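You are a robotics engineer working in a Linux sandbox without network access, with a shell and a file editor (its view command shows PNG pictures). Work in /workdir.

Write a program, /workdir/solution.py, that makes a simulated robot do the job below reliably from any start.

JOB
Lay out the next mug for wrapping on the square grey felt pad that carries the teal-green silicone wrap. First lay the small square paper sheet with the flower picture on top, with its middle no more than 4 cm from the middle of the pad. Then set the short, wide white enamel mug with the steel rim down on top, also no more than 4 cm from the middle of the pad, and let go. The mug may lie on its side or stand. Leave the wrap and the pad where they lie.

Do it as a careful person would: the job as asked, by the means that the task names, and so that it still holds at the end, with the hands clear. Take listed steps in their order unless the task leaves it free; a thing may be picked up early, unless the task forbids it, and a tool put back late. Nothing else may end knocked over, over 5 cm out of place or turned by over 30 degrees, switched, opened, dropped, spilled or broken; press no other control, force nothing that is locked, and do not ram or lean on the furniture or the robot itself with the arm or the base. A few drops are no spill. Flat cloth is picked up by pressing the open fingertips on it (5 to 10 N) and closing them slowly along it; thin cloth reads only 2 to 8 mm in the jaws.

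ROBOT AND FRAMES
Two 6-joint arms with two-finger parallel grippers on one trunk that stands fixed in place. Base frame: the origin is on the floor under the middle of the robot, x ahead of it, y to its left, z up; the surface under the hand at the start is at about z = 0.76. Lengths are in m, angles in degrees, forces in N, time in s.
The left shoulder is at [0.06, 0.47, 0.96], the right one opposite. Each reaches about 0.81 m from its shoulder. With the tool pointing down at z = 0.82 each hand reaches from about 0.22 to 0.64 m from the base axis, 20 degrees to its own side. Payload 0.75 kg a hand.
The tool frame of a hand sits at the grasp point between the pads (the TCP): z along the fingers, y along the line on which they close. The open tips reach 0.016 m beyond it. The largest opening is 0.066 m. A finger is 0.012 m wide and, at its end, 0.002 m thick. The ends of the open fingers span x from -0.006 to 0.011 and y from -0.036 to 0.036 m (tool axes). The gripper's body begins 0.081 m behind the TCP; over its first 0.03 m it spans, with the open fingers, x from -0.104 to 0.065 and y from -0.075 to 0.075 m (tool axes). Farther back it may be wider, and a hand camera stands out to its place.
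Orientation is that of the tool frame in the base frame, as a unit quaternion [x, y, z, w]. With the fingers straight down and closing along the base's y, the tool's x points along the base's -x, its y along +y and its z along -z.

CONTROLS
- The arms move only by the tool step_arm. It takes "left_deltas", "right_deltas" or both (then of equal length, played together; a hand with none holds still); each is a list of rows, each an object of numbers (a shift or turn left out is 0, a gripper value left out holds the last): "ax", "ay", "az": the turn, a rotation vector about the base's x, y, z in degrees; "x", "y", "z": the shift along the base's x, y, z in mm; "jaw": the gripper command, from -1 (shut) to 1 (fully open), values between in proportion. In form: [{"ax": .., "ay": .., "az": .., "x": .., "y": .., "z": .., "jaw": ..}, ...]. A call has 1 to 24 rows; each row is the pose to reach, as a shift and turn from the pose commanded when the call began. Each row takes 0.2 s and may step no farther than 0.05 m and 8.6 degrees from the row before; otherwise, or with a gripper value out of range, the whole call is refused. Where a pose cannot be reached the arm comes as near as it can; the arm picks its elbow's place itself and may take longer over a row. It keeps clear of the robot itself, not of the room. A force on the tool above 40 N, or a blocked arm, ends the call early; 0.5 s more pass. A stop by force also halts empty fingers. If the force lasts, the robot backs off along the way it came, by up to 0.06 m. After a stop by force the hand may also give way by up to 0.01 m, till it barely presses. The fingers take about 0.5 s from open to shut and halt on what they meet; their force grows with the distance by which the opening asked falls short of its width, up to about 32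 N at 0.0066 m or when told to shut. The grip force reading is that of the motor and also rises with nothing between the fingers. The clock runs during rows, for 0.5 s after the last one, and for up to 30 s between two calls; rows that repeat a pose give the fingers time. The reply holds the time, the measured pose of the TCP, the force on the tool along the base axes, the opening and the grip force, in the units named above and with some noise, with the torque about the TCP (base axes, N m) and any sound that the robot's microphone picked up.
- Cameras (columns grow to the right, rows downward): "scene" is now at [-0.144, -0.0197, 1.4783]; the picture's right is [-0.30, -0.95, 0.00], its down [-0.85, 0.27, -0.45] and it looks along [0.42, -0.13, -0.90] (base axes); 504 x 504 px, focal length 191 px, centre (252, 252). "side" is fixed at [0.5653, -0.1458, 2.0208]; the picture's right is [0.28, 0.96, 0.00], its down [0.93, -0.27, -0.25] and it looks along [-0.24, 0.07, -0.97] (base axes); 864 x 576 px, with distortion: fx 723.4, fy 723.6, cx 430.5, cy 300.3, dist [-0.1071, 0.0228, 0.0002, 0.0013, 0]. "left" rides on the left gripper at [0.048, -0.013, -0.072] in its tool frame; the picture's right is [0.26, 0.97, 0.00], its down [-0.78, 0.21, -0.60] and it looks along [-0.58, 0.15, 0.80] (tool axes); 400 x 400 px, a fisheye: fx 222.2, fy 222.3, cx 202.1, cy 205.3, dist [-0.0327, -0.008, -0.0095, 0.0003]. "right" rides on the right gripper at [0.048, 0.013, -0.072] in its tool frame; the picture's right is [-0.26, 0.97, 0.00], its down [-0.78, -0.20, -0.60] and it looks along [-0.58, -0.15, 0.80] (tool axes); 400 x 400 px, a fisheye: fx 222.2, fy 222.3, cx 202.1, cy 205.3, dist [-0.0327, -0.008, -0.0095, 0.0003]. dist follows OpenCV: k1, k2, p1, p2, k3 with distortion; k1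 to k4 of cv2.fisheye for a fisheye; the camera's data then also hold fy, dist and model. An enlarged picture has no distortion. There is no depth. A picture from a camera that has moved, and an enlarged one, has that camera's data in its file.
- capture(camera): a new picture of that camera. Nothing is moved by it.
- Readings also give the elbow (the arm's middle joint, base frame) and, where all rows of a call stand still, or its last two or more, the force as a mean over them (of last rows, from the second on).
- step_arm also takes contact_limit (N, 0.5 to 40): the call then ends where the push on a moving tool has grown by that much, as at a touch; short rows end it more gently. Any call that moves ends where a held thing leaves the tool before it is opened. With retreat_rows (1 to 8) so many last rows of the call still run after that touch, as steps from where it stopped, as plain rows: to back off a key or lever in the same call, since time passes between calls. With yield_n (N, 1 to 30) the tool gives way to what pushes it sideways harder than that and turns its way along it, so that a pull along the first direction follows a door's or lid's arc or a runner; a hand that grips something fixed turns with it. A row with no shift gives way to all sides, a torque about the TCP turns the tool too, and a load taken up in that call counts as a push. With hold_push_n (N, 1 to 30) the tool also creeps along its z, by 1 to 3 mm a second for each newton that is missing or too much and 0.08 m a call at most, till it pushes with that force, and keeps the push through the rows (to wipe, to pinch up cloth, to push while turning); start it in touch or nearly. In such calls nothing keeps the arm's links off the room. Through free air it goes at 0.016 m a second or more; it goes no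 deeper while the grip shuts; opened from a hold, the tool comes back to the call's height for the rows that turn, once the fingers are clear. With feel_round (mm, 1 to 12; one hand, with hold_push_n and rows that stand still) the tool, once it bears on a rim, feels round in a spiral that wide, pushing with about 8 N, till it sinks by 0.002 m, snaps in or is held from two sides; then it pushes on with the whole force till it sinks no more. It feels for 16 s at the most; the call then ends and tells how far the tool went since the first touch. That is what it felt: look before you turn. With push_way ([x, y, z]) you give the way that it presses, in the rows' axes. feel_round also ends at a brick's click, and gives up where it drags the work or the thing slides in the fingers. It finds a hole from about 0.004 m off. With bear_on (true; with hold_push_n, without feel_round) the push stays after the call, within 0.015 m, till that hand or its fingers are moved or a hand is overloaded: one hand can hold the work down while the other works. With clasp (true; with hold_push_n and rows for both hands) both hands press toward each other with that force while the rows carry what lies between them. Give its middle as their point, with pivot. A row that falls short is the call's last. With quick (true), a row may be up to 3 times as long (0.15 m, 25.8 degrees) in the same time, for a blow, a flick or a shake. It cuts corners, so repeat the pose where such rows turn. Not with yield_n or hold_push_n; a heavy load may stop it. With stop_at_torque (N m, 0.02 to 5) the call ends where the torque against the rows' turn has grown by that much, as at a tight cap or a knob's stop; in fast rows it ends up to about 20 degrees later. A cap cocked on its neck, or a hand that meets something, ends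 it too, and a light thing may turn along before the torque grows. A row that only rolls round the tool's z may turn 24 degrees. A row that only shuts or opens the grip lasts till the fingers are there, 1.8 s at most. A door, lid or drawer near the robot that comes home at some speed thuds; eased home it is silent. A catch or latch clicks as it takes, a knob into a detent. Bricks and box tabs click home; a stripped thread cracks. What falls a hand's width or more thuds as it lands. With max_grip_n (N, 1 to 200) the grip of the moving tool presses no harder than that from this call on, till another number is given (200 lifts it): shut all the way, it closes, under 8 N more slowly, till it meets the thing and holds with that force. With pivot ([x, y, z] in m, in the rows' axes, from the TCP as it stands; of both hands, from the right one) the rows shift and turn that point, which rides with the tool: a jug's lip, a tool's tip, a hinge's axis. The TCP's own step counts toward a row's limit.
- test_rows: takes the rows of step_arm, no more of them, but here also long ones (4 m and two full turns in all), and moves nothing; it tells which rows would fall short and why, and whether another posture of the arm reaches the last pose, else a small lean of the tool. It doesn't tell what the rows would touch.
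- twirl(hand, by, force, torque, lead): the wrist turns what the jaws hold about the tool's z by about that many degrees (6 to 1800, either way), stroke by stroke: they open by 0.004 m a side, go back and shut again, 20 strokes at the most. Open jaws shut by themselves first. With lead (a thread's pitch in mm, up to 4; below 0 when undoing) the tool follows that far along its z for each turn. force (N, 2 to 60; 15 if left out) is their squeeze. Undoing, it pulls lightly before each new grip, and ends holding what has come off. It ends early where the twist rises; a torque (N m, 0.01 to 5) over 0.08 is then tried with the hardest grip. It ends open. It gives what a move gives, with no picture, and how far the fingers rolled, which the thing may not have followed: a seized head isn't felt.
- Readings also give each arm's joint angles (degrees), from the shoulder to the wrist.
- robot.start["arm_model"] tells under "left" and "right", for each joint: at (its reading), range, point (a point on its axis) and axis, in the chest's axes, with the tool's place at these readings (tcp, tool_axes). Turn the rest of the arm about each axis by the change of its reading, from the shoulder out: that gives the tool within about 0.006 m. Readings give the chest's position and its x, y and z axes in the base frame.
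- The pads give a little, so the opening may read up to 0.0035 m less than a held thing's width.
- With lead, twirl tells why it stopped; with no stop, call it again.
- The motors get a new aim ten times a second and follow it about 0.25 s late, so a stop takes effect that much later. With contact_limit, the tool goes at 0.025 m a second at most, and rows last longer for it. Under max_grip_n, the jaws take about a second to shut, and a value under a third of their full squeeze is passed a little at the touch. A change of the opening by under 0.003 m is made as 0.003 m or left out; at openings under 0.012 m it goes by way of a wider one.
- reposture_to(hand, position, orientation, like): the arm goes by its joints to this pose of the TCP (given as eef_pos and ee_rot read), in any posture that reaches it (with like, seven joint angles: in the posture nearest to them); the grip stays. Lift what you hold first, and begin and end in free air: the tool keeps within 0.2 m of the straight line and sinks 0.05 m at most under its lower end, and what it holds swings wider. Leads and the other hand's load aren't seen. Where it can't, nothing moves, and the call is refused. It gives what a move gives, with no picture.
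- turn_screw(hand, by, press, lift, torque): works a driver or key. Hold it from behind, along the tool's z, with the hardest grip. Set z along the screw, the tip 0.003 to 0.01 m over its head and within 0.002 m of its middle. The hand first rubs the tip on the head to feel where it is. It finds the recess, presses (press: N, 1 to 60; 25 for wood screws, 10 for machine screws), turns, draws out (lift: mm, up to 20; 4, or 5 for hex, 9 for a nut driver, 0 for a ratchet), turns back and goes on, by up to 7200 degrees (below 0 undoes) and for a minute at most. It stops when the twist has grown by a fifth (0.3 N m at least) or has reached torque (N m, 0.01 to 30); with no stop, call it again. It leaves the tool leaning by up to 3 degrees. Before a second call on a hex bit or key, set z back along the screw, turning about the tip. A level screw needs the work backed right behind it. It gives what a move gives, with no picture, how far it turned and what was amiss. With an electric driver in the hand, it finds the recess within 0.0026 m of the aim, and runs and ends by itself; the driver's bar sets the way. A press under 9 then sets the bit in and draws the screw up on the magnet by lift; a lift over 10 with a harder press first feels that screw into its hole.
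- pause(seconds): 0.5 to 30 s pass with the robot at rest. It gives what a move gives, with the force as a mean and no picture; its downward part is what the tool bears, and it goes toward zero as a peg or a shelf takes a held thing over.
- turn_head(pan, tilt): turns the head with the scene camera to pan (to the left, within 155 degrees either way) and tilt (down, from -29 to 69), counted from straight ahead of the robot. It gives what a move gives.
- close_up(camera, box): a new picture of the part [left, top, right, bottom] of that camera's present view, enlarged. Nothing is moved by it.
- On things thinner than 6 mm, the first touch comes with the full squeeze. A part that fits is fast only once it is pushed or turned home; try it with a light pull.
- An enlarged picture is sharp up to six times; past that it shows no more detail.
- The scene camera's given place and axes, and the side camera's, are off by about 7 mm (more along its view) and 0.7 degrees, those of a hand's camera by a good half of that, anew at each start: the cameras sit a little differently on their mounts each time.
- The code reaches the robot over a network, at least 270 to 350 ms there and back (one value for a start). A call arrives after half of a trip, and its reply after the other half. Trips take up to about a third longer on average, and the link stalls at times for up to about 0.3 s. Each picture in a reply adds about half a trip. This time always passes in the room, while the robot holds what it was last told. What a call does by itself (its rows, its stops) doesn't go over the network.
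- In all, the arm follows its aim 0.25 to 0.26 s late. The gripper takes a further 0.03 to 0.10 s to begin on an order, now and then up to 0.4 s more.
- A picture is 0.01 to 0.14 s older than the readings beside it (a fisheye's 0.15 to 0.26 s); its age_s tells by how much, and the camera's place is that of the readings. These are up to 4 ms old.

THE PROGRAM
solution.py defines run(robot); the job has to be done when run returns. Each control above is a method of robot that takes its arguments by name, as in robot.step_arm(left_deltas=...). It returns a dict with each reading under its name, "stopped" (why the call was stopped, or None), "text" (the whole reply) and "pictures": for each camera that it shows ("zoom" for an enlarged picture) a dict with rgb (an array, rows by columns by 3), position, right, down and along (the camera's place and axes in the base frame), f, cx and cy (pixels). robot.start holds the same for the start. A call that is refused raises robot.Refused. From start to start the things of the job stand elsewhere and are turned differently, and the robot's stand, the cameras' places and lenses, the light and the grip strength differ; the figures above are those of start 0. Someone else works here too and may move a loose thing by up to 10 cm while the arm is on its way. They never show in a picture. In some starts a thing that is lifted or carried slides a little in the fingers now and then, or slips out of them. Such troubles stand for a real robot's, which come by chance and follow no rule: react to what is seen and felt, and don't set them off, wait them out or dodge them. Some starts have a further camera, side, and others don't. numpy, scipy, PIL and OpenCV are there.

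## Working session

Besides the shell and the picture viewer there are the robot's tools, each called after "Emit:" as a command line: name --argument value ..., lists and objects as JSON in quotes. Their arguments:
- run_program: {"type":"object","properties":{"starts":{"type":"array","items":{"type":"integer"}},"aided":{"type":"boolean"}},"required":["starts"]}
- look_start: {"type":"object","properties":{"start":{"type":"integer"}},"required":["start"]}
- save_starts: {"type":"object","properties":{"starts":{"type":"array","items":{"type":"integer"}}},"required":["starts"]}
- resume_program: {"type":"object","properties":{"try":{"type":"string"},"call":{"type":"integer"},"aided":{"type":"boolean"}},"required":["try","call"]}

Start 0 reads:
t: 0.0
left_eef_pos: [0.3258, 0.1385, 1.0157]
left_ee_rot: [0.001, 1.0, 0.004, -0.004]
left_ft_force: [0.5, 0.0, -0.1]
left_wrist_torque: [-0.03, 0.0, 0.0]
left_opening: 0.066
left_finger_force: 0.1
left_joint angles: [51.2, 13.5, 0.0, 80.7, 0.1, 86.5, 51.1]
left_elbow: [0.1401, 0.3699, 1.238]
right_eef_pos: [0.3321, -0.1223, 1.0104]
right_ee_rot: [0.0, 1.0, -0.004, -0.003]
right_ft_force: [-0.9, 0.6, 0.4]
right_wrist_torque: [0.02, -0.09, -0.01]
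right_opening: 0.066
right_finger_force: 0.1
right_joint angles: [52.0, 17.0, 0.0, 76.8, 0.0, 86.9, 51.9]
right_elbow: [0.1491, -0.3559, 1.2298]
chest position: [-0.0001, 0.0001, 0.9599]
chest axes: [[1.0, 0.0, 0.0], [0.0, 1.0, 0.0], [0.0, 0.0, 1.0]]
head pan, tilt: [-17.4, 63.6]
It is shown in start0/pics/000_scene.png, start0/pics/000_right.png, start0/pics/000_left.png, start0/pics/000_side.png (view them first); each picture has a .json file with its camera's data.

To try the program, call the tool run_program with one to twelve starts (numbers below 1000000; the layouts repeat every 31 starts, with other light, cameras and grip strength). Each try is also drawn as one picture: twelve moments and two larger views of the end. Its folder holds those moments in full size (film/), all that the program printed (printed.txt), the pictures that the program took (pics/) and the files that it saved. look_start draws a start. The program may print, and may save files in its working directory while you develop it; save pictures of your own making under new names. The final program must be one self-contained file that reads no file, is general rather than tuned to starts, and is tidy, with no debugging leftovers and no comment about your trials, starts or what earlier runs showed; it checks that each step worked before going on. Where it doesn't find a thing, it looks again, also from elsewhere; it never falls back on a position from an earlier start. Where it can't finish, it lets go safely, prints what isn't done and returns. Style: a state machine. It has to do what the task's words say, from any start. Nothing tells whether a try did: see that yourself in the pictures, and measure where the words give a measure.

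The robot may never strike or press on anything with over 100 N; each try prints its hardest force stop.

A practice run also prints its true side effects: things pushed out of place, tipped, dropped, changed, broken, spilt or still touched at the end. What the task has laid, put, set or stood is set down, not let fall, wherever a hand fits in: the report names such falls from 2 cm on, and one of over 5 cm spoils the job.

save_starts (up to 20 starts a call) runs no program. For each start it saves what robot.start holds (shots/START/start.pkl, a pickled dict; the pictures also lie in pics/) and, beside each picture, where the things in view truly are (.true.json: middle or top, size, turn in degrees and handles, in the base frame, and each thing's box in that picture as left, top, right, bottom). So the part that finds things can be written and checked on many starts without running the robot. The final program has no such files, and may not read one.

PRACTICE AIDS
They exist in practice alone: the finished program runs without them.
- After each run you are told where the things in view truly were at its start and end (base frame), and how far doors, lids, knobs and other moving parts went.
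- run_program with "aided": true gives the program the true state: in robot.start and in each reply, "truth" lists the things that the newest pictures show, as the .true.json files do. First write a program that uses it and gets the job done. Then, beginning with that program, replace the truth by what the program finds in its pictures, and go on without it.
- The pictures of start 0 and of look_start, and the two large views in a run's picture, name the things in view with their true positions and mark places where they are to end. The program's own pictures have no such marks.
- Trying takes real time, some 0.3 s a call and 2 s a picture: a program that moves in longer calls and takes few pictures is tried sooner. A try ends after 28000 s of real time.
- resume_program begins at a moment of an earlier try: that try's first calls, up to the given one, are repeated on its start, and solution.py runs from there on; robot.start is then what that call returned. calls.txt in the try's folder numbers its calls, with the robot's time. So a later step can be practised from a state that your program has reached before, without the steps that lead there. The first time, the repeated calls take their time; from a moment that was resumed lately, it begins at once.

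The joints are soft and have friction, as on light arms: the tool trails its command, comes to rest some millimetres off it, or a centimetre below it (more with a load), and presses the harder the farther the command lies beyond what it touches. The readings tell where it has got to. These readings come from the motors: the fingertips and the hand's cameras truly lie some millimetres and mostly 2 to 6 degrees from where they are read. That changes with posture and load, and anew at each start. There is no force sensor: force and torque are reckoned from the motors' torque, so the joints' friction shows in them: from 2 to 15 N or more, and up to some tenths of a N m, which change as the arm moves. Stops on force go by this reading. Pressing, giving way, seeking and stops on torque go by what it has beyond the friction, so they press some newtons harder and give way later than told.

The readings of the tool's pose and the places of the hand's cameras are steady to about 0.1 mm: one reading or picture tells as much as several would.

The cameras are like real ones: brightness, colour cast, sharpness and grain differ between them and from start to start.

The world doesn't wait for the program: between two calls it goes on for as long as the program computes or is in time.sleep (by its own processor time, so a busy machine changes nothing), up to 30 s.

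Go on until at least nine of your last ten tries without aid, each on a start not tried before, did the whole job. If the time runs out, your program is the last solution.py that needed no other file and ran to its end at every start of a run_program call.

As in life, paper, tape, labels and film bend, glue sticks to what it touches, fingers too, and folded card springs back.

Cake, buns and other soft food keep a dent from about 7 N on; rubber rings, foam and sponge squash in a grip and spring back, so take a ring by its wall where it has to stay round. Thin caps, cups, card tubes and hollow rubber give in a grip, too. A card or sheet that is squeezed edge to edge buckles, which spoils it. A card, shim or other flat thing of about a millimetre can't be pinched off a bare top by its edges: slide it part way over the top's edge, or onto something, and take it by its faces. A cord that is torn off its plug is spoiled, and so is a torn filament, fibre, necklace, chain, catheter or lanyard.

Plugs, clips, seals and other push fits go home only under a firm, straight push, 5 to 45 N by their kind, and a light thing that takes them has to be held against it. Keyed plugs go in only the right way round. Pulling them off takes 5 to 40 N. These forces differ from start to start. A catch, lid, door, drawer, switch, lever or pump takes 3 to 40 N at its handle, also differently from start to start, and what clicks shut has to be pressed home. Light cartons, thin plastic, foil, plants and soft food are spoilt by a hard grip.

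```bash
cd /workdir; ls -laR . | head -50; cat start0/pics/*.json; nproc; python3 -c "import cv2, scipy, numpy, sys; print(cv2.__version__, scipy.__version__, numpy.__version__, sys.version)"
```

```text
.:
total 16
drwxr-xr-x  4 agent agent 4096 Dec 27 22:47 .
drwxr-xr-x 22 root  root  4096 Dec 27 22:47 ..
drwxr-xr-x  2 agent agent 4096 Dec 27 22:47 pics
drwxr-xr-x  3 agent agent 4096 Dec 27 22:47 start0

./pics:
total 8
drwxr-xr-x 2 agent agent 4096 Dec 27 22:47 .
drwxr-xr-x 4 agent agent 4096 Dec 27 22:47 ..

./start0:
total 12
drwxr-xr-x 3 agent agent 4096 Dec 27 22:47 .
drwxr-xr-x 4 agent agent 4096 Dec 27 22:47 ..
drwxr-xr-x 2 agent agent 4096 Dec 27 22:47 pics

./start0/pics:
total 1620
drwxr-xr-x 2 agent agent   4096 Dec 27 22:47 .
drwxr-xr-x 3 agent agent   4096 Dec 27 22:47 ..
-rw-r--r-- 1 agent agent    275 Jan  1  1970 000_left.json
-rw-r--r-- 1 agent agent 260245 Jan  1  1970 000_left.png
-rw-r--r-- 1 agent agent    274 Jan  1  1970 000_right.json
-rw-r--r-- 1 agent agent 221749 Jan  1  1970 000_right.png
-rw-r--r-- 1 agent agent    200 Jan  1  1970 000_scene.json
-rw-r--r-- 1 agent agent 415252 Jan  1  1970 000_scene.png
-rw-r--r-- 1 agent agent    276 Jan  1  1970 000_side.json
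-rw-r--r-- 1 agent agent 725710 Jan  1  1970 000_side.png
{"position": [0.2775, 0.1259, 1.0892], "right": [-0.2558, 0.9667, 0.0101], "down": [0.7804, 0.2002, 0.5923], "along": [0.5705, 0.1594, -0.8056], "f": 222.2, "cx": 202.1, "cy": 205.3, "fy": 222.3, "dist": [-0.0327, -0.008, -0.0095, 0.0003], "model": "fisheye", "age_s": 0.245}{"position": [0.2856, -0.1091, 1.0823], "right": [0.2548, 0.9669, -0.011], "down": [0.7792, -0.1986, 0.5945], "along": [0.5727, -0.16, -0.804], "f": 222.2, "cx": 202.1, "cy": 205.3, "fy": 222.3, "dist": [-0.0327, -0.008, -0.0095, 0.0003], "model": "fisheye", "age_s": 0.194}{"position": [-0.144, -0.0197, 1.4783], "right": [-0.2991, -0.9542, 0.0], "down": [-0.8545, 0.2678, -0.4451], "along": [0.4247, -0.1331, -0.8955], "f": 191.1, "cx": 252.0, "cy": 252.0, "age_s": 0.039}{"position": [0.5653, -0.1458, 2.0208], "right": [0.2817, 0.9595, 0.0], "down": [0.9296, -0.2729, -0.2478], "along": [-0.2378, 0.0698, -0.9688], "f": 723.4, "cx": 430.5, "cy": 300.3, "fy": 723.6, "dist": [-0.1071, 0.0228, 0.0002, 0.0013, 0], "model": "radial", "age_s": 0.034}2
4.12.0 1.16.1 2.3.5 3.13.15 (main, Aug  5 2026, 12:25:43) [GCC 15.3.0]
```

View /workdir/start0/pics/000_scene.png

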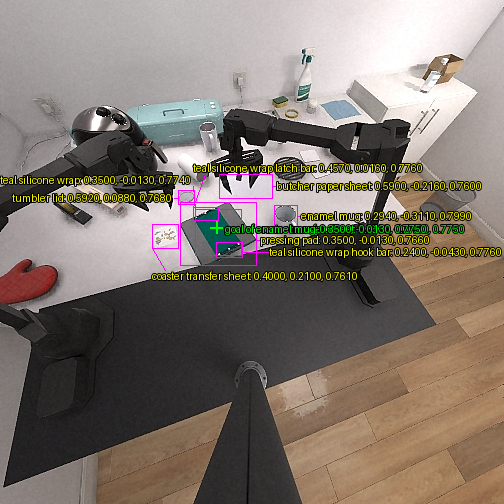

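View /workdir/start0/pics/000_side.png

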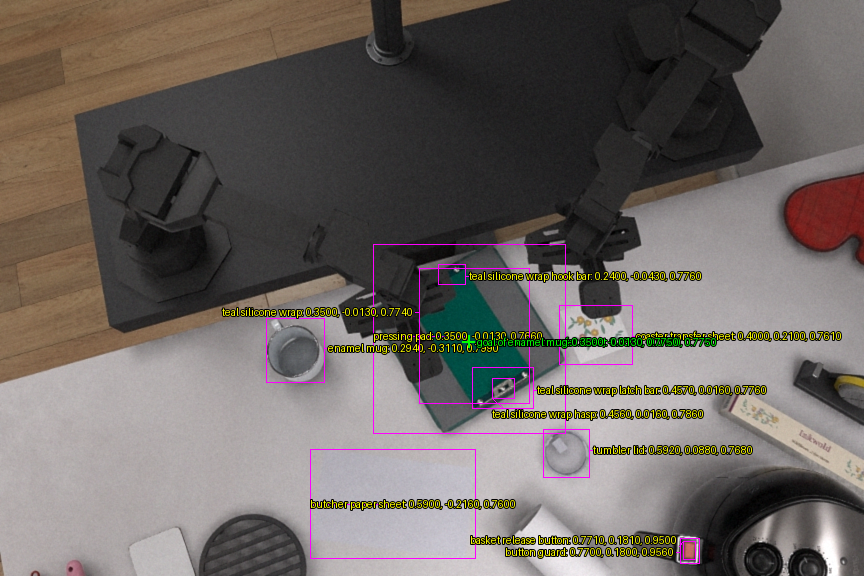

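View /workdir/start0/pics/000_left.png

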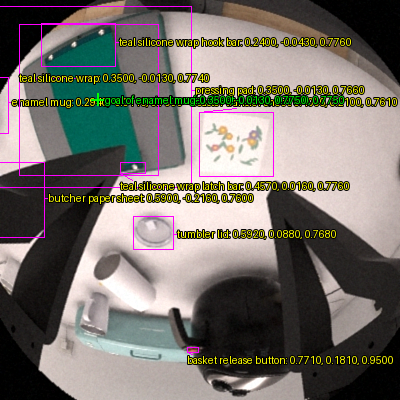

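View /workdir/start0/pics/000_right.png

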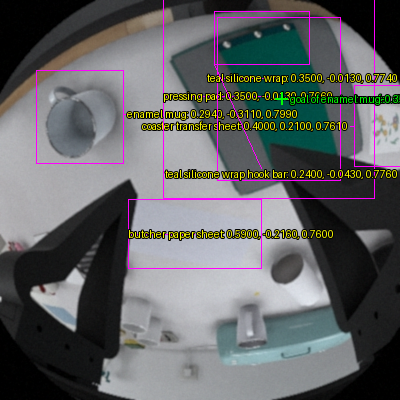

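Emit:
save_starts --starts '[0,1,2,3,4,5,6,7,8,9,10,11,12,13,14,15,16,17,18,19]'

```text
shots/0: start.pkl, pics/000_scene.true.json, pics/000_right.true.json, pics/000_left.true.json, pics/000_side.true.json
shots/1: start.pkl, pics/000_scene.true.json, pics/000_right.true.json, pics/000_left.true.json, pics/000_side.true.json
shots/2: start.pkl, pics/000_scene.true.json, pics/000_right.true.json, pics/000_left.true.json, pics/000_side.true.json
shots/3: start.pkl, pics/000_scene.true.json, pics/000_right.true.json, pics/000_left.true.json, pics/000_side.true.json
shots/4: start.pkl, pics/000_scene.true.json, pics/000_right.true.json, pics/000_left.true.json, pics/000_side.true.json
shots/5: start.pkl, pics/000_scene.true.json, pics/000_right.true.json, pics/000_left.true.json, pics/000_side.true.json
shots/6: start.pkl, pics/000_scene.true.json, pics/000_right.true.json, pics/000_left.true.json, pics/000_side.true.json
shots/7: start.pkl, pics/000_scene.true.json, pics/000_right.true.json, pics/000_left.true.json, pics/000_side.true.json
shots/8: start.pkl, pics/000_scene.true.json, pics/000_right.true.json, pics/000_left.true.json, pics/000_side.true.json
shots/9: start.pkl, pics/000_scene.true.json, pics/000_right.true.json, pics/000_left.true.json, pics/000_side.true.json
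shots/10: start.pkl, pics/000_scene.true.json, pics/000_right.true.json, pics/000_left.true.json, pics/000_side.true.json
shots/11: start.pkl, pics/000_scene.true.json, pics/000_right.true.json, pics/000_left.true.json, pics/000_side.true.json
shots/12: start.pkl, pics/000_scene.true.json, pics/000_right.true.json, pics/000_left.true.json, pics/000_side.true.json
shots/13: start.pkl, pics/000_scene.true.json, pics/000_right.true.json, pics/000_left.true.json, pics/000_side.true.json
shots/14: start.pkl, pics/000_scene.true.json, pics/000_right.true.json, pics/000_left.true.json, pics/000_side.true.json
shots/15: start.pkl, pics/000_scene.true.json, pics/000_right.true.json, pics/000_left.true.json, pics/000_side.true.json
shots/16: start.pkl, pics/000_scene.true.json, pics/000_right.true.json, pics/000_left.true.json, pics/000_side.true.json
shots/17: start.pkl, pics/000_scene.true.json, pics/000_right.true.json, pics/000_left.true.json, pics/000_side.true.json
shots/18: start.pkl, pics/000_scene.true.json, pics/000_right.true.json, pics/000_left.true.json, pics/000_side.true.json
shots/19: start.pkl, pics/000_scene.true.json, pics/000_right.true.json, pics/000_left.true.json, pics/000_side.true.json
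```

```bash
cd /workdir; ls shots/0 shots/0/pics; cat shots/0/pics/000_side.true.json; echo; python3 -c "
import pickle
s=pickle.load(open('shots/0/start.pkl','rb'))
for k,v in s.items():
    if k=='pictures':
        for c,p in v.items(): print(c,{a:(b if a!='rgb' else b.shape) for a,b in p.items()})
    else: print(k,repr(v))
"
```

```text
shots/0:
pics
start.pkl

shots/0/pics:
000_left.json
000_left.png
000_left.true.json
000_right.json
000_right.png
000_right.true.json
000_scene.json
000_scene.png
000_scene.true.json
000_side.json
000_side.png
000_side.true.json
{"time_s": 0.0, "things": [{"name": "coaster transfer sheet", "centre": [0.4, 0.21, 0.761], "corners": [[0.453, 0.163, 0.761], [0.447, 0.262, 0.762], [0.347, 0.257, 0.762], [0.353, 0.157, 0.762]], "top_z": 0.762, "own_corners": [[0.447, 0.262, 0.762], [0.453, 0.163, 0.761], [0.353, 0.157, 0.762], [0.347, 0.257, 0.762]], "lies_open": 1.0, "box": [559, 305, 632, 364]}, {"name": "pressing pad", "centre": [0.35, -0.013, 0.766], "size": [0.25, 0.25, 0.012], "yaw": 14.0, "tilt": 0, "foot_top_z": [0.76, 0.772], "box": [373, 244, 565, 433]}, {"name": "enamel mug", "centre": [0.294, -0.311, 0.799], "size": [0.112, 0.083, 0.078], "yaw": -162.0, "tilt": 0, "foot_top_z": [0.76, 0.838], "box": [266, 318, 324, 382]}, {"name": "teal silicone wrap", "centre": [0.35, -0.013, 0.774], "corners": [[0.466, -0.043, 0.778], [0.435, 0.072, 0.778], [0.234, 0.017, 0.778], [0.266, -0.098, 0.778]], "top_z": 0.778, "own_corners": [[0.266, -0.098, 0.778], [0.466, -0.043, 0.778], [0.435, 0.072, 0.778], [0.234, 0.017, 0.778]], "lies_open": 1.0, "box": [419, 268, 529, 403]}, {"name": "teal silicone wrap hook bar", "centre": [0.24, -0.043, 0.776], "size": [0.018, 0.119, 0.008], "yaw": 15.0, "tilt": 2, "foot_top_z": [0.772, 0.78], "box": [438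, 264, 465, 284]}, {"name": "teal silicone wrap hasp", "centre": [0.456, 0.016, 0.786], "handles": [[0.452, 0.015, 0.793]], "moves": "turns", "axis": [0.26, -0.96, 0.0], "pivot": [0.463, 0.018, 0.775], "now": 124.1, "shut_open": [0.0, -80.0], "box": [492, 378, 514, 398]}, {"name": "teal silicone wrap latch bar", "centre": [0.457, 0.016, 0.776], "size": [0.011, 0.119, 0.008], "yaw": 15.0, "tilt": 0, "foot_top_z": [0.772, 0.78], "box": [472, 367, 533, 408]}, {"name": "tumbler lid", "centre": [0.592, 0.088, 0.768], "size": [0.078, 0.078, 0.016], "yaw": -70.0, "tilt": 0, "foot_top_z": [0.76, 0.776], "box": [543, 429, 589, 477]}, {"name": "butcher paper sheet", "centre": [0.59, -0.216, 0.76], "corners": [[0.71, -0.126, 0.76], [0.572, -0.067, 0.76], [0.47, -0.306, 0.761], [0.609, -0.365, 0.761]], "top_z": 0.761, "own_corners": [[0.572, -0.067, 0.76], [0.47, -0.306, 0.761], [0.609, -0.365, 0.761], [0.71, -0.126, 0.76]], "lies_open": 1.0, "box": [310, 449, 475, 558]}, {"name": "button guard", "centre": [0.77, 0.18, 0.956], "handles": [[0.767, 0.172, 0.959]], "moves": "slides", "axis": [-0.4, -0.92, 0.0], "now": 0.0, "shut_open": [0.0, 0.022], "box": [680, 538, 699, 563]}, {"name": "basket release button", "centre": [0.771, 0.181, 0.95], "handles": [[0.771, 0.181, 0.955]], "moves": "slides", "axis": [0.0, 0.0, -1.0], "now": -0.0, "shut_open": [0.0, 0.005], "box": [683, 541, 695, 559]}]}
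stopped None
text 't: 0.0\nleft_eef_pos: [0.3258, 0.1385, 1.0157]\nleft_ee_rot: [0.001, 1.0, 0.004, -0.004]\nleft_ft_force: [0.5, 0.0, -0.1]\nleft_wrist_torque: [-0.03, 0.0, 0.0]\nleft_opening: 0.066\nleft_finger_force: 0.1\nleft_joint angles: [51.2, 13.5, 0.0, 80.7, 0.1, 86.5, 51.1]\nleft_elbow: [0.1401, 0.3699, 1.238]\nright_eef_pos: [0.3321, -0.1223, 1.0104]\nright_ee_rot: [0.0, 1.0, -0.004, -0.003]\nright_ft_force: [-0.9, 0.6, 0.4]\nright_wrist_torque: [0.02, -0.09, -0.01]\nright_opening: 0.066\nright_finger_force: 0.1\nright_joint angles: [52.0, 17.0, 0.0, 76.8, 0.0, 86.9, 51.9]\nright_elbow: [0.1491, -0.3559, 1.2298]\nchest position: [-0.0001, 0.0001, 0.9599]\nchest axes: [[1.0, 0.0, 0.0], [0.0, 1.0, 0.0], [0.0, 0.0, 1.0]]\nhead pan, tilt: [-17.4, 63.6]'
t 0.0
left_eef_pos [0.3258, 0.1385, 1.0157]
left_ee_rot [0.001, 1.0, 0.004, -0.004]
left_ft_force [0.5, 0.0, -0.1]
left_wrist_torque [-0.03, 0.0, 0.0]
left_opening 0.066
left_finger_force 0.1
left_joint angles [51.2, 13.5, 0.0, 80.7, 0.1, 86.5, 51.1]
left_elbow [0.1401, 0.3699, 1.238]
right_eef_pos [0.3321, -0.1223, 1.0104]
right_ee_rot [0.0, 1.0, -0.004, -0.003]
right_ft_force [-0.9, 0.6, 0.4]
right_wrist_torque [0.02, -0.09, -0.01]
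right_opening 0.066
right_finger_force 0.1
right_joint angles [52.0, 17.0, 0.0, 76.8, 0.0, 86.9, 51.9]
right_elbow [0.1491, -0.3559, 1.2298]
chest position [-0.0001, 0.0001, 0.9599]
chest axes [[1.0, 0.0, 0.0], [0.0, 1.0, 0.0], [0.0, 0.0, 1.0]]
head pan, tilt [-17.4, 63.6]
scene {'position': array([-0.144 , -0.0197,  1.4783]), 'right': array([-0.2991, -0.9542,  0.    ]), 'down': array([-0.8545,  0.2678, -0.4451]), 'along': array([ 0.4247, -0.1331, -0.8955]), 'f': 191.1, 'cx': 252.0, 'cy': 252.0, 'age_s': 0.039, 'rgb': (504, 504, 3)}
right {'position': array([ 0.2856, -0.1091,  1.0823]), 'right': array([ 0.2548,  0.9669, -0.011 ]), 'down': array([ 0.7792, -0.1986,  0.5945]), 'along': array([ 0.5727, -0.16  , -0.804 ]), 'f': 222.2, 'cx': 202.1, 'cy': 205.3, 'fy': 222.3, 'dist': array([-0.0327, -0.008 , -0.0095,  0.0003]), 'model': 'fisheye', 'age_s': 0.194, 'rgb': (400, 400, 3)}
left {'position': array([0.2775, 0.1259, 1.0892]), 'right': array([-0.2558,  0.9667,  0.0101]), 'down': array([0.7804, 0.2002, 0.5923]), 'along': array([ 0.5705,  0.1594, -0.8056]), 'f': 222.2, 'cx': 202.1, 'cy': 205.3, 'fy': 222.3, 'dist': array([-0.0327, -0.008 , -0.0095,  0.0003]), 'model': 'fisheye', 'age_s': 0.245, 'rgb': (400, 400, 3)}
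side {'position': array([ 0.5653, -0.1458,  2.0208]), 'right': array([0.2817, 0.9595, 0.    ]), 'down': array([ 0.9296, -0.2729, -0.2478]), 'along': array([-0.2378,  0.0698, -0.9688]), 'f': 723.4, 'cx': 430.5, 'cy': 300.3, 'fy': 723.6, 'dist': array([-0.1071,  0.0228,  0.0002,  0.0013,  0.    ]), 'model': 'radial', 'age_s': 0.034, 'rgb': (576, 864, 3)}
arm_model {'left': {'at': [51.24, 13.52, 0.0, 80.74, 0.07, 86.46, 51.13], 'range': [[-175.0, 175.0], [-104.0, 70.0], [0.0, 0.0], [2.0, 178.0], [-175.0, 175.0], [-105.0, 126.0], [-175.0, 175.0]], 'point': [[0.06, 0.47, -0.0481], [0.06, 0.47, 0.0], [0.06, 0.47, 0.0], [0.1402, 0.3701, 0.2778], [0.265, 0.2146, 0.2629], [0.3274, 0.1368, 0.2554], [0.3265, 0.1378, 0.1507]], 'axis': [[0.0, 0.0, -1.0], [0.7798, 0.626, 0.0], [0.0, 0.0, 0.0], [0.7798, 0.626, 0.0], [-0.6243, 0.7777, 0.0744], [0.7798, 0.6261, -0.0012], [0.0088, -0.0091, 0.9999]], 'slides': [False, False, False, False, False, False, False], 'tcp': [0.3258, 0.1387, 0.0557], 'tool_axes': [[-1.0, 0.0011, 0.008], [0.0011, 1.0, 0.0091], [-0.008, 0.0091, -0.9999]]}, 'right': {'at': [51.96, 16.97, 0.0, 76.79, -0.04, 86.88, 51.88], 'range': [[-175.0, 175.0], [-104.0, 70.0], [0.0, 0.0], [2.0, 178.0], [-175.0, 175.0], [-105.0, 126.0], [-175.0, 175.0]], 'point': [[0.06, -0.47, -0.048], [0.06, -0.47, 0.0], [0.06, -0.47, 0.0], [0.149, -0.3562, 0.2696], [0.272, -0.199, 0.2565], [0.3335, -0.1204, 0.2499], [0.3328, -0.1214, 0.1452]], 'axis': [[0.0, 0.0, 1.0], [-0.7876, 0.6162, 0.0], [0.0, 0.0, 0.0], [-0.7876, 0.6162, 0.0], [0.6148, 0.7859, -0.0655], [-0.7876, 0.6161, -0.0007], [-0.0063, -0.0093, -0.9999]], 'slides': [False, False, False, False, False, False, False], 'tcp': [0.3323, -0.1223, 0.0502], 'tool_axes': [[-1.0, -0.0007, 0.0055], [-0.0007, 1.0, -0.0093], [-0.0055, -0.0093, -0.9999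]]}}
```

Emit:
save_starts --starts '[20,21,22,23,24,25,26,27,28,29,30,31,32,33,34,35,36,37,38,39]'

```text
shots/20: start.pkl, pics/000_scene.true.json, pics/000_right.true.json, pics/000_left.true.json, pics/000_side.true.json
shots/21: start.pkl, pics/000_scene.true.json, pics/000_right.true.json, pics/000_left.true.json, pics/000_side.true.json
shots/22: start.pkl, pics/000_scene.true.json, pics/000_right.true.json, pics/000_left.true.json, pics/000_side.true.json
shots/23: start.pkl, pics/000_scene.true.json, pics/000_right.true.json, pics/000_left.true.json, pics/000_side.true.json
shots/24: start.pkl, pics/000_scene.true.json, pics/000_right.true.json, pics/000_left.true.json, pics/000_side.true.json
shots/25: start.pkl, pics/000_scene.true.json, pics/000_right.true.json, pics/000_left.true.json, pics/000_side.true.json
shots/26: start.pkl, pics/000_scene.true.json, pics/000_right.true.json, pics/000_left.true.json, pics/000_side.true.json
shots/27: start.pkl, pics/000_scene.true.json, pics/000_right.true.json, pics/000_left.true.json, pics/000_side.true.json
shots/28: start.pkl, pics/000_scene.true.json, pics/000_right.true.json, pics/000_left.true.json, pics/000_side.true.json
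shots/29: start.pkl, pics/000_scene.true.json, pics/000_right.true.json, pics/000_left.true.json, pics/000_side.true.json
shots/30: start.pkl, pics/000_scene.true.json, pics/000_right.true.json, pics/000_left.true.json, pics/000_side.true.json
shots/31: start.pkl, pics/000_scene.true.json, pics/000_right.true.json, pics/000_left.true.json, pics/000_side.true.json
shots/32: start.pkl, pics/000_scene.true.json, pics/000_right.true.json, pics/000_left.true.json, pics/000_side.true.json
shots/33: start.pkl, pics/000_scene.true.json, pics/000_right.true.json, pics/000_left.true.json, pics/000_side.true.json
shots/34: start.pkl, pics/000_scene.true.json, pics/000_right.true.json, pics/000_left.true.json, pics/000_side.true.json
shots/35: start.pkl, pics/000_scene.true.json, pics/000_right.true.json, pics/000_left.true.json, pics/000_side.true.json
shots/36: start.pkl, pics/000_scene.true.json, pics/000_right.true.json, pics/000_left.true.json, pics/000_side.true.json
shots/37: start.pkl, pics/000_scene.true.json, pics/000_right.true.json, pics/000_left.true.json, pics/000_side.true.json
shots/38: start.pkl, pics/000_scene.true.json, pics/000_right.true.json, pics/000_left.true.json, pics/000_side.true.json
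shots/39: start.pkl, pics/000_scene.true.json, pics/000_right.true.json, pics/000_left.true.json, pics/000_side.true.json
```

```bash
cd /workdir; cat > lay.py <<'E'
import pickle,json,glob,os,numpy as np
for i in range(40):
    d=f'shots/{i}'
    if not os.path.exists(d): continue
    s=pickle.load(open(d+'/start.pkl','rb'))
    T={}
    for f in glob.glob(d+'/pics/*.true.json'):
        for t in json.load(open(f))['things']: T[t['name']]=t
    g=lambda n:T.get(n,{})
    sh=g('coaster transfer sheet');p=g('pressing pad');m=g('enamel mug')
    c=np.array(sh.get('own_corners',np.zeros((4,3))));e=c[1]-c[0]
    print(i,list(s['pictures']),'sheet',sh.get('centre'),round(np.degrees(np.arctan2(e[1],e[0]))%90),round(np.linalg.norm(e),3),'pad',p.get('centre'),p.get('yaw'),'mug',m.get('centre'),m.get('yaw'),m.get('size'),m.get('tilt'),s['head pan, tilt'], s['chest position'])
E
python3 lay.py
```

```text
0 ['scene', 'right', 'left', 'side'] sheet [0.4, 0.21, 0.761] 3 0.099 pad [0.35, -0.013, 0.766] 14.0 mug [0.294, -0.311, 0.799] -162.0 [0.112, 0.083, 0.078] 0 [-17.4, 63.6] [-0.0001, 0.0001, 0.9599]
1 ['scene', 'right', 'left', 'side'] sheet [0.4, 0.21, 0.761] 3 0.099 pad [0.351, 0.008, 0.766] -88.0 mug [0.415, -0.238, 0.799] 96.0 [0.112, 0.083, 0.078] 0 [-6.5, 64.3] [-0.0001, 0.0001, 0.9598]
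2 ['scene', 'right', 'left', 'side'] sheet [0.4, 0.16, 0.761] 3 0.099 pad [0.38, -0.089, 0.766] -179.0 mug [0.288, -0.385, 0.799] -41.0 [0.112, 0.083, 0.078] 0 [-20.8, 45.3] [0.0, -0.0001, 0.9601]
3 ['scene', 'right', 'left', 'side'] sheet [0.4, 0.21, 0.761] 3 0.099 pad [0.378, -0.044, 0.766] -180.0 mug [0.402, -0.345, 0.799] -99.0 [0.112, 0.083, 0.078] 0 [-11.1, 58.7] [0.0, 0.0001, 0.9601]
4 ['scene', 'right', 'left', 'side'] sheet [0.4, 0.21, 0.761] 3 0.099 pad [0.349, -0.022, 0.766] 171.0 mug [0.335, -0.235, 0.799] -18.0 [0.112, 0.083, 0.078] 0 [-10.9, 53.0] [0.0001, 0.0002, 0.9599]
5 ['scene', 'right', 'left', 'side'] sheet [0.4, 0.21, 0.761] 3 0.099 pad [0.346, 0.005, 0.766] -93.0 mug [0.281, -0.234, 0.799] -149.0 [0.112, 0.083, 0.078] 0 [-6.9, 64.4] [0.0, 0.0, 0.9599]
6 ['scene', 'right', 'left', 'side'] sheet [0.45, 0.26, 0.761] 3 0.099 pad [0.394, 0.032, 0.766] -159.0 mug [0.394, -0.197, 0.799] -12.0 [0.112, 0.083, 0.078] 0 [0.7, 62.3] [0.0, 0.0002, 0.9601]
7 ['scene', 'right', 'left', 'side'] sheet [0.4, 0.26, 0.761] 3 0.099 pad [0.32, -0.056, 0.766] 110.0 mug [0.352, -0.3, 0.799] -28.0 [0.112, 0.083, 0.078] 0 [-3.3, 59.5] [-0.0001, 0.0002, 0.96]
8 ['scene', 'right', 'left', 'side'] sheet [0.4, 0.16, 0.761] 3 0.099 pad [0.348, -0.081, 0.766] 170.0 mug [0.273, -0.361, 0.799] 98.0 [0.112, 0.083, 0.078] 0 [-15.0, 57.4] [0.0, 0.0001, 0.9601]
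9 ['scene', 'right', 'left', 'side'] sheet [0.4, 0.21, 0.761] 3 0.099 pad [0.387, 0.013, 0.766] 1.0 mug [0.268, -0.225, 0.799] -39.0 [0.112, 0.083, 0.078] 0 [1.5, 54.4] [-0.0001, 0.0001, 0.96]
10 ['scene', 'right', 'left', 'side'] sheet [0.45, 0.21, 0.761] 3 0.099 pad [0.403, -0.042, 0.766] -163.0 mug [0.455, -0.368, 0.799] -100.0 [0.112, 0.083, 0.078] 0 [-10.0, 55.6] [-0.0001, 0.0001, 0.9599]
11 ['scene', 'right', 'left', 'side'] sheet [0.4, 0.26, 0.761] 3 0.099 pad [0.335, 0.044, 0.766] 8.0 mug [0.381, -0.334, 0.799] -62.0 [0.112, 0.083, 0.078] 0 [-9.9, 53.2] [0.0002, -0.0001, 0.9599]
12 ['scene', 'right', 'left', 'side'] sheet [0.45, 0.26, 0.761] 3 0.099 pad [0.399, 0.026, 0.766] -14.0 mug [0.375, -0.217, 0.799] -47.0 [0.112, 0.083, 0.078] 0 [1.7, 42.9] [-0.0, 0.0001, 0.96]
13 ['scene', 'right', 'left', 'side'] sheet [0.45, 0.16, 0.761] 3 0.099 pad [0.39, -0.066, 0.766] 111.0 mug [0.37, -0.3, 0.799] 162.0 [0.112, 0.083, 0.078] 0 [-5.5, 48.3] [-0.0001, -0.0001, 0.9598]
14 ['scene', 'right', 'left', 'side'] sheet [0.4, 0.26, 0.761] 3 0.099 pad [0.325, -0.003, 0.766] 8.0 mug [0.271, -0.233, 0.799] -92.0 [0.112, 0.083, 0.078] 0 [-5.6, 62.3] [0.0, -0.0001, 0.9599]
15 ['scene', 'right', 'left', 'side'] sheet [0.45, 0.16, 0.761] 3 0.099 pad [0.357, -0.037, 0.766] -90.0 mug [0.427, -0.333, 0.799] -33.0 [0.112, 0.083, 0.078] 0 [-5.8, 62.2] [-0.0, -0.0002, 0.96]
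16 ['scene', 'right', 'left', 'side'] sheet [0.4, 0.21, 0.761] 3 0.099 pad [0.365, -0.028, 0.766] -98.0 mug [0.309, -0.388, 0.799] -77.0 [0.112, 0.083, 0.078] 0 [-18.6, 65.4] [0.0001, -0.0001, 0.96]
17 ['scene', 'right', 'left', 'side'] sheet [0.4, 0.26, 0.761] 3 0.099 pad [0.369, 0.031, 0.766] -100.0 mug [0.252, -0.227, 0.799] 152.0 [0.112, 0.083, 0.078] 0 [1.5, 47.7] [-0.0, -0.0001, 0.9601]
18 ['scene', 'right', 'left', 'side'] sheet [0.4, 0.16, 0.761] 3 0.099 pad [0.309, -0.033, 0.766] -87.0 mug [0.347, -0.335, 0.799] -48.0 [0.112, 0.083, 0.078] 0 [-10.3, 65.5] [0.0002, 0.0, 0.96]
19 ['scene', 'right', 'left', 'side'] sheet [0.45, 0.21, 0.761] 3 0.099 pad [0.438, -0.029, 0.766] 177.0 mug [0.41, -0.363, 0.799] -13.0 [0.112, 0.083, 0.078] 0 [-7.7, 55.8] [-0.0, -0.0001, 0.9601]
20 ['scene', 'right', 'left', 'side'] sheet [0.45, 0.16, 0.761] 3 0.099 pad [0.354, -0.068, 0.766] -4.0 mug [0.393, -0.412, 0.799] -54.0 [0.112, 0.083, 0.078] 0 [-16.9, 47.6] [-0.0002, -0.0001, 0.9599]
21 ['scene', 'right', 'left', 'side'] sheet [0.45, 0.21, 0.761] 3 0.099 pad [0.408, -0.035, 0.766] 153.0 mug [0.4, -0.305, 0.799] 128.0 [0.112, 0.083, 0.078] 0 [-8.7, 61.7] [0.0001, 0.0001, 0.96]
22 ['scene', 'right', 'left', 'side'] sheet [0.4, 0.21, 0.761] 3 0.099 pad [0.323, 0.024, 0.766] 87.0 mug [0.321, -0.37, 0.799] 180.0 [0.112, 0.083, 0.078] 0 [-9.0, 48.6] [0.0001, 0.0, 0.9601]
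23 ['scene', 'right', 'left', 'side'] sheet [0.4, 0.21, 0.761] 3 0.099 pad [0.368, -0.033, 0.766] 83.0 mug [0.364, -0.293, 0.799] 177.0 [0.112, 0.083, 0.078] 0 [-13.8, 55.8] [0.0001, -0.0, 0.96]
24 ['scene', 'right', 'left', 'side'] sheet [0.45, 0.16, 0.761] 3 0.099 pad [0.359, -0.056, 0.766] 96.0 mug [0.444, -0.405, 0.799] 103.0 [0.112, 0.083, 0.078] 0 [-11.0, 53.7] [0.0001, 0.0001, 0.96]
25 ['scene', 'right', 'left', 'side'] sheet [0.45, 0.16, 0.761] 3 0.099 pad [0.417, -0.065, 0.766] -106.0 mug [0.318, -0.385, 0.799] 166.0 [0.112, 0.083, 0.078] 0 [-9.5, 51.0] [-0.0001, -0.0001, 0.9599]
26 ['scene', 'right', 'left', 'side'] sheet [0.45, 0.16, 0.761] 3 0.099 pad [0.404, -0.061, 0.766] -90.0 mug [0.434, -0.357, 0.799] 83.0 [0.112, 0.083, 0.078] 0 [-1.5, 53.1] [0.0002, 0.0, 0.9598]
27 ['scene', 'right', 'left', 'side'] sheet [0.45, 0.21, 0.761] 3 0.099 pad [0.36, 0.019, 0.766] 88.0 mug [0.383, -0.308, 0.799] 51.0 [0.112, 0.083, 0.078] 0 [-9.6, 51.7] [0.0, 0.0001, 0.9599]
28 ['scene', 'right', 'left', 'side'] sheet [0.45, 0.21, 0.761] 3 0.099 pad [0.435, 0.003, 0.766] 97.0 mug [0.368, -0.213, 0.799] -29.0 [0.112, 0.083, 0.078] 0 [-1.5, 54.0] [0.0001, -0.0002, 0.9599]
29 ['scene', 'right', 'left', 'side'] sheet [0.4, 0.16, 0.761] 3 0.099 pad [0.368, -0.044, 0.766] 96.0 mug [0.321, -0.249, 0.799] 171.0 [0.112, 0.083, 0.078] 0 [-10.4, 48.5] [0.0001, 0.0, 0.96]
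30 ['scene', 'right', 'left', 'side'] sheet [0.45, 0.21, 0.761] 3 0.099 pad [0.387, -0.007, 0.766] 164.0 mug [0.328, -0.326, 0.799] -62.0 [0.112, 0.083, 0.078] 0 [-1.1, 54.6] [0.0002, -0.0, 0.9601]
31 ['scene', 'right', 'left', 'side'] sheet [0.4, 0.21, 0.761] 3 0.099 pad [0.35, -0.013, 0.766] 14.0 mug [0.294, -0.311, 0.799] -162.0 [0.112, 0.083, 0.078] 0 [-12.8, 54.4] [-0.0, -0.0001, 0.9601]
32 ['scene', 'right', 'left', 'side'] sheet [0.4, 0.21, 0.761] 3 0.099 pad [0.351, 0.008, 0.766] -88.0 mug [0.415, -0.238, 0.799] 96.0 [0.112, 0.083, 0.078] 0 [-2.5, 57.6] [-0.0, 0.0, 0.96]
33 ['scene', 'right', 'left', 'side'] sheet [0.4, 0.16, 0.761] 3 0.099 pad [0.38, -0.089, 0.766] -179.0 mug [0.288, -0.385, 0.799] -41.0 [0.112, 0.083, 0.078] 0 [-11.8, 50.1] [0.0, -0.0001, 0.96]
34 ['scene', 'right', 'left', 'side'] sheet [0.4, 0.21, 0.761] 3 0.099 pad [0.378, -0.044, 0.766] -180.0 mug [0.402, -0.345, 0.799] -99.0 [0.112, 0.083, 0.078] 0 [-12.3, 45.3] [-0.0001, -0.0, 0.9601]
35 ['scene', 'right', 'left', 'side'] sheet [0.4, 0.21, 0.761] 3 0.099 pad [0.349, -0.022, 0.766] 171.0 mug [0.335, -0.235, 0.799] -18.0 [0.112, 0.083, 0.078] 0 [2.3, 49.6] [0.0, -0.0, 0.96]
36 ['scene', 'right', 'left', 'side'] sheet [0.4, 0.21, 0.761] 3 0.099 pad [0.346, 0.005, 0.766] -93.0 mug [0.281, -0.234, 0.799] -149.0 [0.112, 0.083, 0.078] 0 [2.6, 47.0] [-0.0002, -0.0, 0.96]
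37 ['scene', 'right', 'left', 'side'] sheet [0.45, 0.26, 0.761] 3 0.099 pad [0.394, 0.032, 0.766] -159.0 mug [0.394, -0.197, 0.799] -12.0 [0.112, 0.083, 0.078] 0 [1.5, 59.0] [-0.0001, -0.0001, 0.9603]
38 ['scene', 'right', 'left', 'side'] sheet [0.4, 0.26, 0.761] 3 0.099 pad [0.32, -0.056, 0.766] 110.0 mug [0.352, -0.3, 0.799] -28.0 [0.112, 0.083, 0.078] 0 [1.5, 67.4] [-0.0001, 0.0001, 0.9599]
39 ['scene', 'right', 'left', 'side'] sheet [0.4, 0.16, 0.761] 3 0.099 pad [0.348, -0.081, 0.766] 170.0 mug [0.273, -0.361, 0.799] 98.0 [0.112, 0.083, 0.078] 0 [-6.0, 46.0] [0.0002, 0.0002, 0.9598]
```

```bash
cd /workdir; cat > mont.py <<'E'
import pickle,sys,numpy as np
from PIL import Image,ImageDraw
def mont(ims,cols,out,labels=None):
    w=max(i.size[0] for i in ims);h=max(i.size[1] for i in ims)
    rows=(len(ims)+cols-1)//cols
    M=Image.new('RGB',(w*cols,h*rows))
    for k,i in enumerate(ims):
        if labels:
            i=i.copy(); ImageDraw.Draw(i).text((3,3),str(labels[k]),fill=(255,255,0))
        M.paste(i,(k%cols*w,k//cols*h))
    M.save(out)
if __name__=='__main__':
    cam=sys.argv[1]; a,b=int(sys.argv[2]),int(sys.argv[3]); cols=int(sys.argv[4]); sc=float(sys.argv[5])
    ims=[]
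    for i in range(a,b):
        s=pickle.load(open(f'shots/{i}/start.pkl','rb'))
        im=Image.fromarray(s['pictures'][cam]['rgb']); im=im.resize((int(im.size[0]*sc),int(im.size[1]*sc)),Image.LANCZOS)
        ims.append(im)
    mont(ims,cols,'/tmp/m.png' if len(sys.argv)<7 else sys.argv[6],list(range(a,b)))
E
python3 mont.py side 0 9 3 0.75 /tmp/a.png; python3 mont.py side 9 18 3 0.75 /tmp/b.png
```

```text
(no output)
```

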